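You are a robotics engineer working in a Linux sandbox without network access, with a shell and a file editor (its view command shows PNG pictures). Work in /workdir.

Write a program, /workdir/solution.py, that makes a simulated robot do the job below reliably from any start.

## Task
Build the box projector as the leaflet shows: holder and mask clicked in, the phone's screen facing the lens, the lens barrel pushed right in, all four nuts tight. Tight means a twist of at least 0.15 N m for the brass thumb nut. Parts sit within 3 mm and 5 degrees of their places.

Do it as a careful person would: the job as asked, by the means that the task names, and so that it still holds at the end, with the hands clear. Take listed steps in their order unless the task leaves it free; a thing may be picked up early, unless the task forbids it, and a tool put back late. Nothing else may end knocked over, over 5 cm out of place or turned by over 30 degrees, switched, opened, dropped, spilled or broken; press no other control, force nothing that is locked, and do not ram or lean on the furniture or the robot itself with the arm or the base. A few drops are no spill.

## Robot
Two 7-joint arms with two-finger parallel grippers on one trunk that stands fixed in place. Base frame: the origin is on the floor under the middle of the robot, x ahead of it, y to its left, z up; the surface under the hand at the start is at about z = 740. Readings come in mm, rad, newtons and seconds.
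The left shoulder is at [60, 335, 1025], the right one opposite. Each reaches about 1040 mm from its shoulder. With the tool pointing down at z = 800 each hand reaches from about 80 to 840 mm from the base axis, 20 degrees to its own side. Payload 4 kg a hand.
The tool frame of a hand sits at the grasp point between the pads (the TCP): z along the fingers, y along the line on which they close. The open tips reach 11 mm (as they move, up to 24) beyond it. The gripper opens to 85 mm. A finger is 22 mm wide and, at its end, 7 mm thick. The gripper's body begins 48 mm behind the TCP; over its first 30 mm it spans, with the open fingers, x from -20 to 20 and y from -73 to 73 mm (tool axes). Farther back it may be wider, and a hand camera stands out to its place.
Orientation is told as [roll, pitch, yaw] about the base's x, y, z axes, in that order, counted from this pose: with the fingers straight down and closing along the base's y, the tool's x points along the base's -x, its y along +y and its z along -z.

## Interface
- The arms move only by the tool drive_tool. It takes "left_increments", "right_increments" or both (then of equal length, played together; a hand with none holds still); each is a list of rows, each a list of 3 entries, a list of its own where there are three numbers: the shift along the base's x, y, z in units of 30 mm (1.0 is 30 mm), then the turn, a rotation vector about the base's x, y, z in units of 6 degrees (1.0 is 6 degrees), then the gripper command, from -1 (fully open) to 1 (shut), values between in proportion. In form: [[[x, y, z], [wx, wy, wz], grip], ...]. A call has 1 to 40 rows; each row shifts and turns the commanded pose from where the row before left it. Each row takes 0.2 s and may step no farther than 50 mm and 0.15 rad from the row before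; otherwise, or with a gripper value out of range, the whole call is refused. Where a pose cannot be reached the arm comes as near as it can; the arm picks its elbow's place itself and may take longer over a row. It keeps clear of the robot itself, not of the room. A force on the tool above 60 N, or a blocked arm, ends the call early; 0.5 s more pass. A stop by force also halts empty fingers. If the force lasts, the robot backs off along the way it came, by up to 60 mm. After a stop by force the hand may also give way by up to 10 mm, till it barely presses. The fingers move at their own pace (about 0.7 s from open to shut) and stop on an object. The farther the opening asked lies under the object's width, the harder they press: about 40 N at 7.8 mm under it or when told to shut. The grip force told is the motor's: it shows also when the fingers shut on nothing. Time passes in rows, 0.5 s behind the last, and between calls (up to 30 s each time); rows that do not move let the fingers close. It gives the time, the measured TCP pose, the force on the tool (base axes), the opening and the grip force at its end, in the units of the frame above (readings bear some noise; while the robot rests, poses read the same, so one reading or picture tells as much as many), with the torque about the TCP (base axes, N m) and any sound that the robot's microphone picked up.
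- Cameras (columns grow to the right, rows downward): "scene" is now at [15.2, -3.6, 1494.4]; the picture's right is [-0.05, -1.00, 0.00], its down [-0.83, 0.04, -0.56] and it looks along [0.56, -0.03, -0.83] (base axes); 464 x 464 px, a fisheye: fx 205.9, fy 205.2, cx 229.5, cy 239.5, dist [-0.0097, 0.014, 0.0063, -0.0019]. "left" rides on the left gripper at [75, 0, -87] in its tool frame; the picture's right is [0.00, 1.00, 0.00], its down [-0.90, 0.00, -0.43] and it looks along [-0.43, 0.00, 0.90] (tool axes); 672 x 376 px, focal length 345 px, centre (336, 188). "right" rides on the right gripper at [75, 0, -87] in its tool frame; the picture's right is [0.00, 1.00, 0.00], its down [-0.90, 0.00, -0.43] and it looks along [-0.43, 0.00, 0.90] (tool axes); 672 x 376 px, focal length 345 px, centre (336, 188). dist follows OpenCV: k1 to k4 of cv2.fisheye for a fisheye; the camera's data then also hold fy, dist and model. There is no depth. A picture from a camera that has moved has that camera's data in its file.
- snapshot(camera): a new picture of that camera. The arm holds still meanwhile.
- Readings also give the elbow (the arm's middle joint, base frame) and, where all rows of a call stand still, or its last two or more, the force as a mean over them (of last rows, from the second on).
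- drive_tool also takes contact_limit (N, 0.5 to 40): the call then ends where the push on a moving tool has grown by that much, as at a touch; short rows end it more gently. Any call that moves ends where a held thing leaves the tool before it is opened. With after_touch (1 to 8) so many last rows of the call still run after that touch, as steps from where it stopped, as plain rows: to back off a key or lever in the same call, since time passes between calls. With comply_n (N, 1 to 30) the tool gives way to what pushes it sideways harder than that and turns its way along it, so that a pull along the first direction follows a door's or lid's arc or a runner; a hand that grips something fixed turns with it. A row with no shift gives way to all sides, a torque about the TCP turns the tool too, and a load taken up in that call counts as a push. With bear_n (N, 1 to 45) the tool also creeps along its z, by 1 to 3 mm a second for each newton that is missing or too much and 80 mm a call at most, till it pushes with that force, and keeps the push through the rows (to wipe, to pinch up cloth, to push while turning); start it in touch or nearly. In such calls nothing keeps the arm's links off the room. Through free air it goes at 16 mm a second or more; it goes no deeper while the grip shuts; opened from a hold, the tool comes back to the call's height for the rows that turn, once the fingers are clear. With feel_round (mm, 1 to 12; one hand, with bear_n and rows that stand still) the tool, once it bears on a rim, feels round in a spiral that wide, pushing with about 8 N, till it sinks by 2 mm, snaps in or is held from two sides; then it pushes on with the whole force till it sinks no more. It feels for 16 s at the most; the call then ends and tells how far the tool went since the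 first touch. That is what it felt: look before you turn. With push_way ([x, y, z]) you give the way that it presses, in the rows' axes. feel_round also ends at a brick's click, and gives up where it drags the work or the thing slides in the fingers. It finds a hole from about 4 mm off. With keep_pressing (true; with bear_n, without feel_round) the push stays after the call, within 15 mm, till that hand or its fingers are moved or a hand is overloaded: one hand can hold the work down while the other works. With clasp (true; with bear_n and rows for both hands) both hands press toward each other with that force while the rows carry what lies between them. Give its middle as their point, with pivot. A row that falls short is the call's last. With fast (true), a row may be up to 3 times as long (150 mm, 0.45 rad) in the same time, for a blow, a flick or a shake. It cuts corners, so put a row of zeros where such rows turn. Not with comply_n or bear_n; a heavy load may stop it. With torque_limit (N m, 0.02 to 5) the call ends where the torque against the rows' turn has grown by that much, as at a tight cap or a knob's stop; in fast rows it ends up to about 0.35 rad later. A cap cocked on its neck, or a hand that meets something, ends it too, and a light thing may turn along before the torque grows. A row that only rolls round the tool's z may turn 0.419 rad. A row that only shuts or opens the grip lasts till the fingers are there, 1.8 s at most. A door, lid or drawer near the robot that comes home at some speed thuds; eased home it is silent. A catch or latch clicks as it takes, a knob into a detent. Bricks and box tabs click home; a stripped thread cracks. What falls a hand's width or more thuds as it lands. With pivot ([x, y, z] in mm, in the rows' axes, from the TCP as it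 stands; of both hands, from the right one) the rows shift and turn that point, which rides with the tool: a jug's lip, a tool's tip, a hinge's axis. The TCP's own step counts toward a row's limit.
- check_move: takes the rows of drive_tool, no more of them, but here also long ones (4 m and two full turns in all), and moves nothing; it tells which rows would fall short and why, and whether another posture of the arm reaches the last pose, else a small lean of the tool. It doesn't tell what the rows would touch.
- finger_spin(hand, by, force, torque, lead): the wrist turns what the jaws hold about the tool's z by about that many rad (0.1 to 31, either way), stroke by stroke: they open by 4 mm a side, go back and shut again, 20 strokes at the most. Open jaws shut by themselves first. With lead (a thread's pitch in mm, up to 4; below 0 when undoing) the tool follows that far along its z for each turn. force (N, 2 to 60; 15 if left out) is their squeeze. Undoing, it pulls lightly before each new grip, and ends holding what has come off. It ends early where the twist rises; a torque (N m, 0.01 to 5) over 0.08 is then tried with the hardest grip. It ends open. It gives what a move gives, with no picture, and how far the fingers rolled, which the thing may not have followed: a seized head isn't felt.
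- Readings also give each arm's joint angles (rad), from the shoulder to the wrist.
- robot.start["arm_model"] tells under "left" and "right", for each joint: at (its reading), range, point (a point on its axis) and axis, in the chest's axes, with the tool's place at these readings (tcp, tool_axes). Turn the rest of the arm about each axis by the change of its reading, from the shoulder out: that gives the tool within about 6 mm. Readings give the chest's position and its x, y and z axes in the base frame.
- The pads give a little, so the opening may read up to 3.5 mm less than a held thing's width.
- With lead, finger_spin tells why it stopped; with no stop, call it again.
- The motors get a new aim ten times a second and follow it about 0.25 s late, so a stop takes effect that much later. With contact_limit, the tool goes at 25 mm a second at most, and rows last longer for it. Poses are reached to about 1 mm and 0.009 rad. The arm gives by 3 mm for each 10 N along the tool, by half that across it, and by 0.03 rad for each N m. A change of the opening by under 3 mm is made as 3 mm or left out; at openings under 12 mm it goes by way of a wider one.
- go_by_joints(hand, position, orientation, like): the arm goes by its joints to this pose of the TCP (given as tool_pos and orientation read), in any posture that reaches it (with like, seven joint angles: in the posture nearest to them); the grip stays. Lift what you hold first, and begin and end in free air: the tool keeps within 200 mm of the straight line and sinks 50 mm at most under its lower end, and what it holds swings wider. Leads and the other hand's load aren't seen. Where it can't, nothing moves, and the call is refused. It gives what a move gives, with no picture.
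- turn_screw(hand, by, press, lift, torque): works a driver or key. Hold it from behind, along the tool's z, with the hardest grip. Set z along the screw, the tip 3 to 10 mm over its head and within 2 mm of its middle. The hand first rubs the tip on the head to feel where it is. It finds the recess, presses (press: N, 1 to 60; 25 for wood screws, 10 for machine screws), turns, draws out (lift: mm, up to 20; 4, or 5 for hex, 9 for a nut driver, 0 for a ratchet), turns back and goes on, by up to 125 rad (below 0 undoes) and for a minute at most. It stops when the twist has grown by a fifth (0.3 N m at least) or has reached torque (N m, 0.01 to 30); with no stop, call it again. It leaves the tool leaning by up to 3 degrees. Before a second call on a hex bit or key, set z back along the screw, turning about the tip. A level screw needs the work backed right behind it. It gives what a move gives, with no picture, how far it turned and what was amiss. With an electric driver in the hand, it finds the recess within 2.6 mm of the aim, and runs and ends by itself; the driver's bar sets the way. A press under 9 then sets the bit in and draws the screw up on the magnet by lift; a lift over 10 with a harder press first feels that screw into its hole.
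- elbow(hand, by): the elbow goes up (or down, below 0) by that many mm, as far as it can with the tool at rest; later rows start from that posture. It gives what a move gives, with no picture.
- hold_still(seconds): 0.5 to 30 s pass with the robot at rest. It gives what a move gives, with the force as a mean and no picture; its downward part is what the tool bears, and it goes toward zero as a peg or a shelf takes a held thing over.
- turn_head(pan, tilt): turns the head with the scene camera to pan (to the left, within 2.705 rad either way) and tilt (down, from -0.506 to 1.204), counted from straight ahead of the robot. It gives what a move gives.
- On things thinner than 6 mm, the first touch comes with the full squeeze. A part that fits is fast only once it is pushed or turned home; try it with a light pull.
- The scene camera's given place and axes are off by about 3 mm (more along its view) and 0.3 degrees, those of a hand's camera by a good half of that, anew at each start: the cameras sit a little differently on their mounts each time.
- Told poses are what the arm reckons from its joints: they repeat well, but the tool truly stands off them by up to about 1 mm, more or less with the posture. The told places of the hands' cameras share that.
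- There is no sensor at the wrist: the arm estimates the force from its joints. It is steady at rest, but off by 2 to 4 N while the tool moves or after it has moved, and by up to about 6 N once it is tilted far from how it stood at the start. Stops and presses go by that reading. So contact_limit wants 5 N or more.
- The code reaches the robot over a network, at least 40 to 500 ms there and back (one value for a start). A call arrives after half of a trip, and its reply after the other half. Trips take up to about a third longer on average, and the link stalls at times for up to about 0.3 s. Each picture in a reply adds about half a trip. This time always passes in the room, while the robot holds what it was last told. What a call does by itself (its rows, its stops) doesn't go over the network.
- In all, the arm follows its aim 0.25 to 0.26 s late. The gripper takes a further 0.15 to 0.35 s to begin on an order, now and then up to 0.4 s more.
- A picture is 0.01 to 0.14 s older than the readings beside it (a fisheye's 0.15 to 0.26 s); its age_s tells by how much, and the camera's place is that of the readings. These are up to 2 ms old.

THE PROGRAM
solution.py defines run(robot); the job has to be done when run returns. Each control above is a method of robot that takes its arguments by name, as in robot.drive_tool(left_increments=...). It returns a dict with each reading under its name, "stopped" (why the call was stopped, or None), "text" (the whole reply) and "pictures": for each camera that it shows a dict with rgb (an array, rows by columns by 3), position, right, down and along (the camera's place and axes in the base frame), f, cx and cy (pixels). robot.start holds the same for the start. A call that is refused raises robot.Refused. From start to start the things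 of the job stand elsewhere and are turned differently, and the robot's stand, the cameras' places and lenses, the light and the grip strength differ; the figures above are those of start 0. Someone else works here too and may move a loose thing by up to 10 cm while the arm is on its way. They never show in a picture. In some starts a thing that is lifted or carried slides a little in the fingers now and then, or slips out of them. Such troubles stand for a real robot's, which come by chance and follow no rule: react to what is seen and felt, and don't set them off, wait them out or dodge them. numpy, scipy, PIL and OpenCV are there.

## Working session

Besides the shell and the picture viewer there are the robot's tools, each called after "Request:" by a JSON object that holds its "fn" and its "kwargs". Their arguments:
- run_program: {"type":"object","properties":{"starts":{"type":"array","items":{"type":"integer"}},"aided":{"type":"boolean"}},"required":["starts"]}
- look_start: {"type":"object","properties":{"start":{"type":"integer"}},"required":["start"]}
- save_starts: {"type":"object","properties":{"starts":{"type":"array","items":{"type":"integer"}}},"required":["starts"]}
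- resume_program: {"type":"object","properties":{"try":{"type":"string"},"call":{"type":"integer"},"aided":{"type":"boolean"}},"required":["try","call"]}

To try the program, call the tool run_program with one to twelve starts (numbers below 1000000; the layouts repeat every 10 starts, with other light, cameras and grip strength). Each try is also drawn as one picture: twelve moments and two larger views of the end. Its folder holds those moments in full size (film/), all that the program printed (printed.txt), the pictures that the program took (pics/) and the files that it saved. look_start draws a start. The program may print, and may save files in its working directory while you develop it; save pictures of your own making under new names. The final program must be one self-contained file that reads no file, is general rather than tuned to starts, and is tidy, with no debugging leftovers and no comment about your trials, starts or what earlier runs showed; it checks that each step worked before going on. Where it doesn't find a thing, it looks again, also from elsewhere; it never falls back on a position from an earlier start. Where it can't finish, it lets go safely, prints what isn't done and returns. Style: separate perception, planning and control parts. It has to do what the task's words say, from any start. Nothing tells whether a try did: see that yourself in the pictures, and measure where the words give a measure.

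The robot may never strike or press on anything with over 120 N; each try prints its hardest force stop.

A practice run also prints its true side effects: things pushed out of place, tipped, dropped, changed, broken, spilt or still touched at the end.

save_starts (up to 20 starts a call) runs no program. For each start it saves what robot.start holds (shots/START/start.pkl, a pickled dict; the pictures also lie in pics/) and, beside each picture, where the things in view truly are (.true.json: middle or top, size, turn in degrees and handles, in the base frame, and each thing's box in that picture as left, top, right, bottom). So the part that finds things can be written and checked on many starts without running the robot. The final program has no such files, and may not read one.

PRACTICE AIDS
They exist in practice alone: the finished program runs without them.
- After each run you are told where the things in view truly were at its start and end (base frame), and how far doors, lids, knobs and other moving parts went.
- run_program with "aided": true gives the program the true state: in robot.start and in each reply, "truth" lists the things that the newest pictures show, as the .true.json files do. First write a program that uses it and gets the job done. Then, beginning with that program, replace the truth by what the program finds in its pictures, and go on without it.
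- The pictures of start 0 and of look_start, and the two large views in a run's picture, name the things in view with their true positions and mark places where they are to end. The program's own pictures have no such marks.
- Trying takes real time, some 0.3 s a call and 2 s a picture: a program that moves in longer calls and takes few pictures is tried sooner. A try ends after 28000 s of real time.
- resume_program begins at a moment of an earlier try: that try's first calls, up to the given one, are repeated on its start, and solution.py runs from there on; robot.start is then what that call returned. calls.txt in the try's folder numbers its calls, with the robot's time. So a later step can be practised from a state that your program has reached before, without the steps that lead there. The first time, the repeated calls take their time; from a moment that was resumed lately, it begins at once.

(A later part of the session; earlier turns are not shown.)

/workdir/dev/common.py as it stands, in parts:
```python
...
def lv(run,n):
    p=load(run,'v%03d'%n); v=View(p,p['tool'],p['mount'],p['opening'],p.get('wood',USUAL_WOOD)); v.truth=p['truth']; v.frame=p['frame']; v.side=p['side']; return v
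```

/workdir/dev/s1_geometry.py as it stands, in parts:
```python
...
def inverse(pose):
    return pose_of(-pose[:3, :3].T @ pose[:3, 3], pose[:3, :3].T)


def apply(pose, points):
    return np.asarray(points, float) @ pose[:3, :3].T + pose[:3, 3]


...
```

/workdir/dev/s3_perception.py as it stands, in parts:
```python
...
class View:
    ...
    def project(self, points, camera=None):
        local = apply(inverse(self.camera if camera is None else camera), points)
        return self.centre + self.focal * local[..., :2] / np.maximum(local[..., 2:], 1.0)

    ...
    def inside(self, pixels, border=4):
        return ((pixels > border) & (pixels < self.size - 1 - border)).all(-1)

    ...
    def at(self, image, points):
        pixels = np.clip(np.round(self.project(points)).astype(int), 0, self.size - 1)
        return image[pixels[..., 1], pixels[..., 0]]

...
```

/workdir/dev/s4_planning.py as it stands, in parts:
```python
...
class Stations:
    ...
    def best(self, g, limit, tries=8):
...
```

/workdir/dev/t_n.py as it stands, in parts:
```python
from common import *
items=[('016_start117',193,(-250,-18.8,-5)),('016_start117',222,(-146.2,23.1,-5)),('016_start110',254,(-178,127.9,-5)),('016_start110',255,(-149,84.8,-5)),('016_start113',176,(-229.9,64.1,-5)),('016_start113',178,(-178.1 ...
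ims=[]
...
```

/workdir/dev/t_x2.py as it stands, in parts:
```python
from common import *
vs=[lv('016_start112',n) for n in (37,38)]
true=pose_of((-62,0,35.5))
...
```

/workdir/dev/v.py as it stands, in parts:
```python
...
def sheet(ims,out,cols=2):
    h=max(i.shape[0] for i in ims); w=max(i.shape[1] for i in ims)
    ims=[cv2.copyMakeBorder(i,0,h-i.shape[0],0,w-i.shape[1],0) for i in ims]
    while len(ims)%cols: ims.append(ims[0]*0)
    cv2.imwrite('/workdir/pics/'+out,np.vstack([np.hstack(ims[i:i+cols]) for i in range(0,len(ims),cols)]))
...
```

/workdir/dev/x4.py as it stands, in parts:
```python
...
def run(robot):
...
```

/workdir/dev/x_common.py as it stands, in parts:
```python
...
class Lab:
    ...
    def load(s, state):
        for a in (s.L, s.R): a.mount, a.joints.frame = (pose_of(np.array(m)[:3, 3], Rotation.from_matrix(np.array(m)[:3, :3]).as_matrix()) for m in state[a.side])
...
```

```bash
cd /workdir/dev; for s in 0 1 2 3 4 5 6 7 8 9; do ./lg 017 $s | grep -E 'DROP|TROUBLE' | sed "s/^\[[^]]*\]/$s/; s/(array(//; s/\.[0-9]*//g" | cut -c1-120; done
```

```text
0 DROP lens panel hover [98 0 151] views 13 18 truth [98 , -2, 38]), 179, 0)
0 DROP nut hover [97 70 121] views 20 25 truth [98, 70 , 92]), 121, 0)
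0 DROP blue panel transit [99 110 152] views 27 32 truth [92, 108, 26]), -90, 0)
0 DROP post transit [60 33 153] views 34 39 truth [70, 46, 40]), 11, 0)
0 DROP lens barrel hover [143 0 141] views 41 46 truth [135 , -0, 18]), 2, 18)
0 DROP lid lift [-320 100 92] views 48 53 truth [-321, 101, -0]), -90, 0)
0 DROP plain red panel lift [363 86 125] views 55 60 truth [365, 86, 26]), -90, 0)
1 TROUBLE plain red panel Gone('the plain red panel is not in the fingers')
1 DROP nut transit [-150 30 122] views 14 19 truth [-144, 39, -4]), -93, 0)
1 DROP phone hover [-61 0 143] views 21 26 truth [-75, -46, 29]), -22, 90)
1 DROP post transit [-166 48 154] views 28 33 truth [-203, 87, -1]), -61, 90)
1 DROP blue panel lift [335 131 124] views 35 40 truth [335, 131, 26]), -90, 0)
1 DROP holder transit [-64 77 131] views 42 47 truth [-67, 61, 15]), -47, 0)
1 DROP mask transit [255 1 156] views 49 54 truth [239, 3, 28]), -32, 0)
2 DROP lens panel lift [364 16 129] views 13 18 truth [365, 48, 14]), -90, 74)
2 DROP nut transit [-82 50 121] views 20 25 truth [-65, 39, 6]), -147, 0)
2 DROP lens barrel lift [227 -47 127] views 27 32 truth [224, -78, 15]), -92, 89)
2 DROP post transit [-67 -36 186] views 34 39 truth [-7, -19, 9]), -1, 90)
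2 DROP blue panel lift [335 130 134] views 41 46 truth [335, 153, 32]), -90, 37)
2 DROP lid transit [-166 77 126] views 48 53 truth [-164, 73, 58]), -89, 33)
2 TROUBLE plain red panel Gone('the plain red panel is no longer in its place')
3 DROP blue panel transit [262 133 153] views 12 17 truth [261, 132, 38]), -91, 9)
3 DROP nut transit [-135 -41 120] views 19 24 truth [-134, -41, 122]), -140, 0)
3 DROP lens barrel lift [225 -48 114] views 26 31 truth [220, -96, 11]), -88, 90)
3 DROP post lift [-63 -221 136] views 33 38 truth [-64, -221, 18]), -169, 0)
3 DROP plain red panel transit [155 91 168] views 40 45 truth [146, 77, 24]), -133, 0)
3 DROP holder transit [-61 50 134] views 47 52 truth [-27 , -3, 12]), 116, 90)
3 DROP mask hover [12 -1 153] views 54 59 truth [66, 10, 0]), -12, 90)
4 DROP mask transit [229 2 160] views 12 17 truth [215, 3, 29]), -38, 5)
4 DROP nut hover [98 70 122] views 19 24 truth [98, 69, 92]), -153, 0)
4 DROP blue panel lift [334 132 122] views 26 31 truth [333, 133, 35]), -90, 6)
4 DROP post transit [-19 93 168] views 34 39 truth [-9, 98, 27]), -5, 0)
4 DROP phone transit [69 95 167] views 41 46 truth [-12, 99, 2]), -114, 3)
4 TROUBLE lid Gone('the lid is no longer in its place')
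4 DROP lens barrel transit [147 -4 141] views 50 55 truth [130, 5, 20]), -9, 24)
5 DROP mask lift [365 -68 138] views 12 17 truth [363, -67, 30]), 0, 0)
5 DROP nut transit [-151 92 121] views 21 26 truth [-138, 89, -3]), -77, 0)
5 DROP plain red panel lift [364 86 115] views 28 33 truth [364, 86, 25]), -90, 0)
5 DROP post transit [-340 -42 160] views 35 40 truth [-328 , -31 , 29]), -178, 0)
5 DROP blue panel transit [50 72 152] views 42 45 truth [-15, 9, 1]), -111, 90)
5 DROP holder hover [-62 0 129] views 47 52 truth [-59, -1, 18]), -103, 22)
5 DROP lens panel hover [96 -0 152] views 54 59 truth [97, 0 , 37]), 180, 0)
6 DROP blue panel transit [114 103 152] views 11 16 truth [107, 124, 14]), -90, 48)
6 DROP nut transit [5 -35 124] views 18 23 truth [21, -35, 7]), -98, 0)
6 DROP lens panel lift [364 14 146] views 25 30 truth [364, 15, 25]), -90, 0)
6 TROUBLE post Gone('the post is not in the fingers')
6 TROUBLE phone Gone('the phone is no longer in its place')
6 DROP lid hover [0 -0 127] views 35 40 truth [0, 1, 23]), -90, 7)
6 DROP lens barrel lift [223 -47 106] views 42 47 truth [225, -102, 12]), -87, 107)
7 DROP lens barrel lift [224 -46 127] views 12 17 truth [227, -87 , 17]), -86, 90)
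7 DROP nut hover [-98 -71 120] views 19 24 truth [-198, -38, -4]), 131, 180)
7 DROP blue panel lift [337 114 122] views 26 31 truth [338, 115 , 27]), -90, 0)
7 DROP post transit [-234 -73 156] views 33 38 truth [-245, -39, 6]), -172, 96)
7 DROP phone transit [-27 40 172] views 40 45 truth [-75, 149, 4]), 0, 0)
7 DROP holder transit [-40 84 147] views 47 52 truth [-42, 74, 11]), 44, 14)
7 DROP plain red panel transit [106 78 162] views 54 59 truth [140, 102, 4]), -132, 88)
8 DROP phone transit [-48 58 152] views 12 17 truth [-86, 32, 3]), -125, 0)
8 DROP nut transit [-62 56 125] views 19 24 truth [-26, 51, 10]), 63, 32)
8 DROP lens panel transit [308 21 154] views 26 31 truth [247, 20 , -1]), -116, 93)
8 DROP post transit [-223 55 154] views 33 38 truth [-212, 56, 31]), 34, 0)
8 DROP lens barrel transit [186 -32 140] views 40 45 truth [160, -8 , 11]), -65, 0)
8 DROP lid lift [-321 101 95] views 47 52 truth [-323 , 102, -0]), -91, 0)
8 DROP mask transit [268 -3 156] views 54 59 truth [264, 44 , 6]), -173, 103)
9 DROP lens panel transit [184 16 153] views 13 18 truth [163, 17, -3]), 167, 92)
9 DROP nut hover [-98 71 121] views 21 26 truth [-100, 106, -0]), -127, 161)
9 DROP lens barrel hover [142 -0 140] views 28 33 truth [116, 2, 26]), -2, 9)
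9 DROP post hover [-98 70 153] views 35 40 truth [-98, 70, 40]), -4, 1)
9 DROP blue panel lift [335 131 134] views 42 47 truth [334, 154, 32]), -90, 37)
9 DROP holder transit [-52 128 140] views 49 54 truth [-36, 99, 9]), 0, 71)
9 DROP plain red panel lift [364 85 121] views 56 61 truth [364, 49, 5]), -90, 90)
```

```bash
cd /workdir/dev; cat > t_s.py <<'E'
from common import *
import glob,sys
ims=[]
for f in sorted(glob.glob('/workdir/runs/017_start*/drop*.pkl')):
    d=pickle.load(open(f,'rb')); run=f.split('/')[-2]
    if d['kind'] not in sys.argv[1].split(','): continue
    v=lv(run,d['views'][0]); c=v.project(np.r_[d['near'][:2],0]); 
    vs=[lv(run,n) for n in d['views']]
    v=min(vs,key=lambda v:np.linalg.norm(v.project(np.r_[d['near'][:2],0])-(336,130)))
    c=np.clip(v.project(np.r_[d['near'][:2],0]),(165,120),(672-165,376-120)).astype(int)
    im=v.rgb[c[1]-120:c[1]+120,c[0]-165:c[0]+165,::-1].copy()
    cv2.putText(im,'%s %d %s'%(run[-1],d['views'][0],d['kind']),(3,14),0,.5,(0,255,0),1); ims.append(im)
sheet(ims,'v.png',5)
E
python t_s.py "phone,mask,blue panel,plain red panel,lens panel"
```

```text
(no output)
```

View /workdir/pics/v.png

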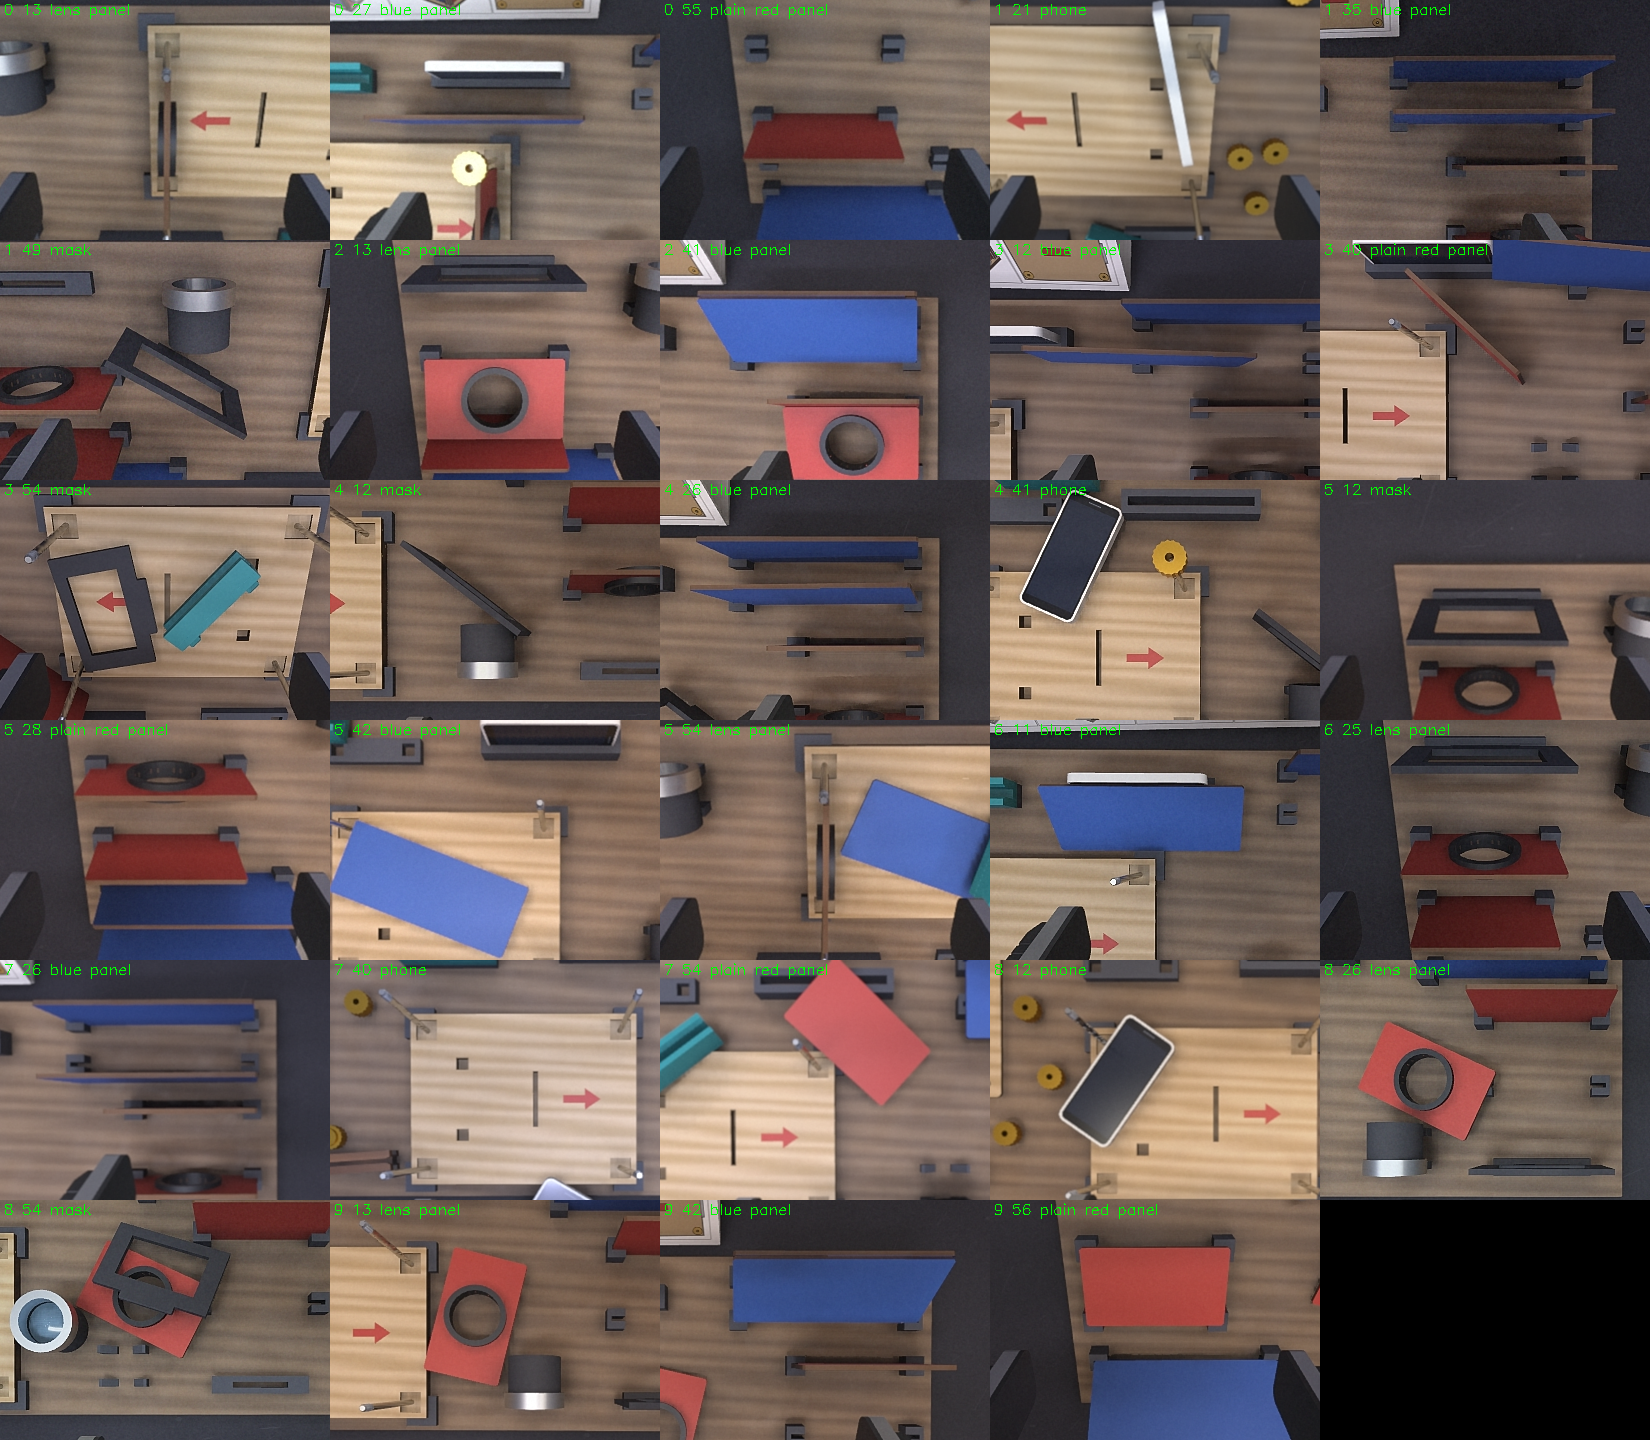

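```bash
cd /workdir/dev; cat > t_o.py <<'E'
from common import *
import glob
ims=[]
for run in ('016_start113','016_start112','016_start118'):
    n=len(glob.glob(f'/workdir/runs/{run}/v*.pkl'))
    g=np.mgrid[420:-480:-2,-800:800:2]; P=np.stack([g[1],g[0],np.full_like(g[0],-21)],-1).astype(float).reshape(-1,3)
    out=np.zeros((len(P),3),np.uint8); best=np.full(len(P),1e9)
    for k in list(range(0,32)):
        v=lv(run,k)
        if k<11 and k not in (2,3,7,8): continue
        px=v.project(P); ok=v.inside(px)&((px[:,1]<200)|(abs(px[:,0]-336)<90))&(apply(inverse(v.camera),P)[:,2]>50)
        d=np.linalg.norm(P-v.eye,axis=1); ok&=d<best
        out[ok]=v.at(v.rgb,P[ok]); best[ok]=d[ok]
    im=out.reshape(*g[0].shape,3)[...,::-1].copy()
    for x in range(-700,800,100): cv2.putText(im,str(x),((x+800)//2,445),0,.35,(0,255,0)); cv2.line(im,((x+800)//2,430),((x+800)//2,450),(0,255,0))
    for y in range(-400,500,100): cv2.putText(im,str(y),(0,(420-y)//2),0,.35,(0,255,0)); cv2.line(im,(0,(420-y)//2),(20,(420-y)//2),(0,255,0))
    ims.append(im)
sheet(ims,'v.png',2)
E
python t_o.py; for s in 110 113 117; do ./lg 016 $s 0 80 | grep rack | cut -c1-90; done
```

```text
[66 170 144 7] rack phone [0.64, np.float64(0.06)] 1391 [-0.02 -0.44 0.04 0.96 0. -0.05]
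[66 170 145 7] rack mask [0.78, 0.78] 730 [-0.03 -0.26 0.02 0.3 -0. 0.08]
[66 170 146 8] rack blue panel [0.86, 0.86] 460 [-0.23 -0.28 0. 0.59 0. -0.06]
[66 170 147 8] rack blue panel [0.87, 0.87] 388 [-0.1 -0.34 -0.05 0.98 -0. 0.02]
[66 170 149 9] rack lens panel [0.75, 0.75] 795 [-0.09 -0.54 -0.22 -0.06 -0. 0.09]
[66 170 150 10] rack plain red panel [0.71, 0.71] 319 [-0.1 0. -0.03 0.61 0.01 0.02]
[66 170 153 10] rack lens barrel [0.66, 0.25] 1481 [-0.22 -0.01 -0.33 0.09 -0. -0.56]
[64 142 122 6] rack phone [0.65, np.float64(0.07)] 1304 [0.02 0.45 -0.08 1.57 0.01 0.05]
[64 142 122 7] rack mask [0.74, 0.74] 742 [-0.02 0.1 -0.01 -0.04 -0.01 0.05]
[64 142 123 8] rack blue panel [0.93, 0.93] 435 [0. 0.4 -0.03 0.25 -0.02 -0.08]
[64 142 124 8] rack blue panel [0.66, 0.66] 374 [0.1 0.46 -0.02 0.64 -0.02 -0.07]
[64 142 125 9] rack lens panel [0.79, 0.79] 761 [-0. 0.18 -0.14 -0.04 0. 0.07]
[64 142 126 10] rack plain red panel [0.74, 0.74] 307 [0.08 0.42 0.01 0.01 0.01 -0.11]
[64 142 127 11] rack lens barrel [0.65, 0.25] 1350 [-0.22 0.2 -0.32 0.15 -0. -0.08]
[62 149 128 7] rack phone [0.82, np.float64(0.06)] 1212 [-0.02 -0.17 0.01 0.2 -0.01 -0.14]
[62 149 129 7] rack mask [0.83, 0.83] 720 [-0.14 -0.44 0.12 -0.04 0. -0.06]
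[62 149 131 8] rack blue panel [0.95, 0.95] 428 [-0.1 -0.36 0.01 0.04 0. -0.09]
[62 149 134 9] rack blue panel [0.73, 0.73] 367 [-0.16 -0.42 0.02 -0.12 0. -0.06]
[62 149 136 9] rack lens panel [0.87, 0.87] 772 [-0.17 -0.46 -0. 0.02 -0.01 -0.03]
[62 149 140 10] rack plain red panel [0.8, 0.8] 298 [-0.08 -0.2 0.02 0.28 0.01 -0.18]
[62 149 143 11] rack lens barrel [0.8, 0.33] 1300 [-0.18 -0.08 -0.17 0.21 -0. -0.24]
```

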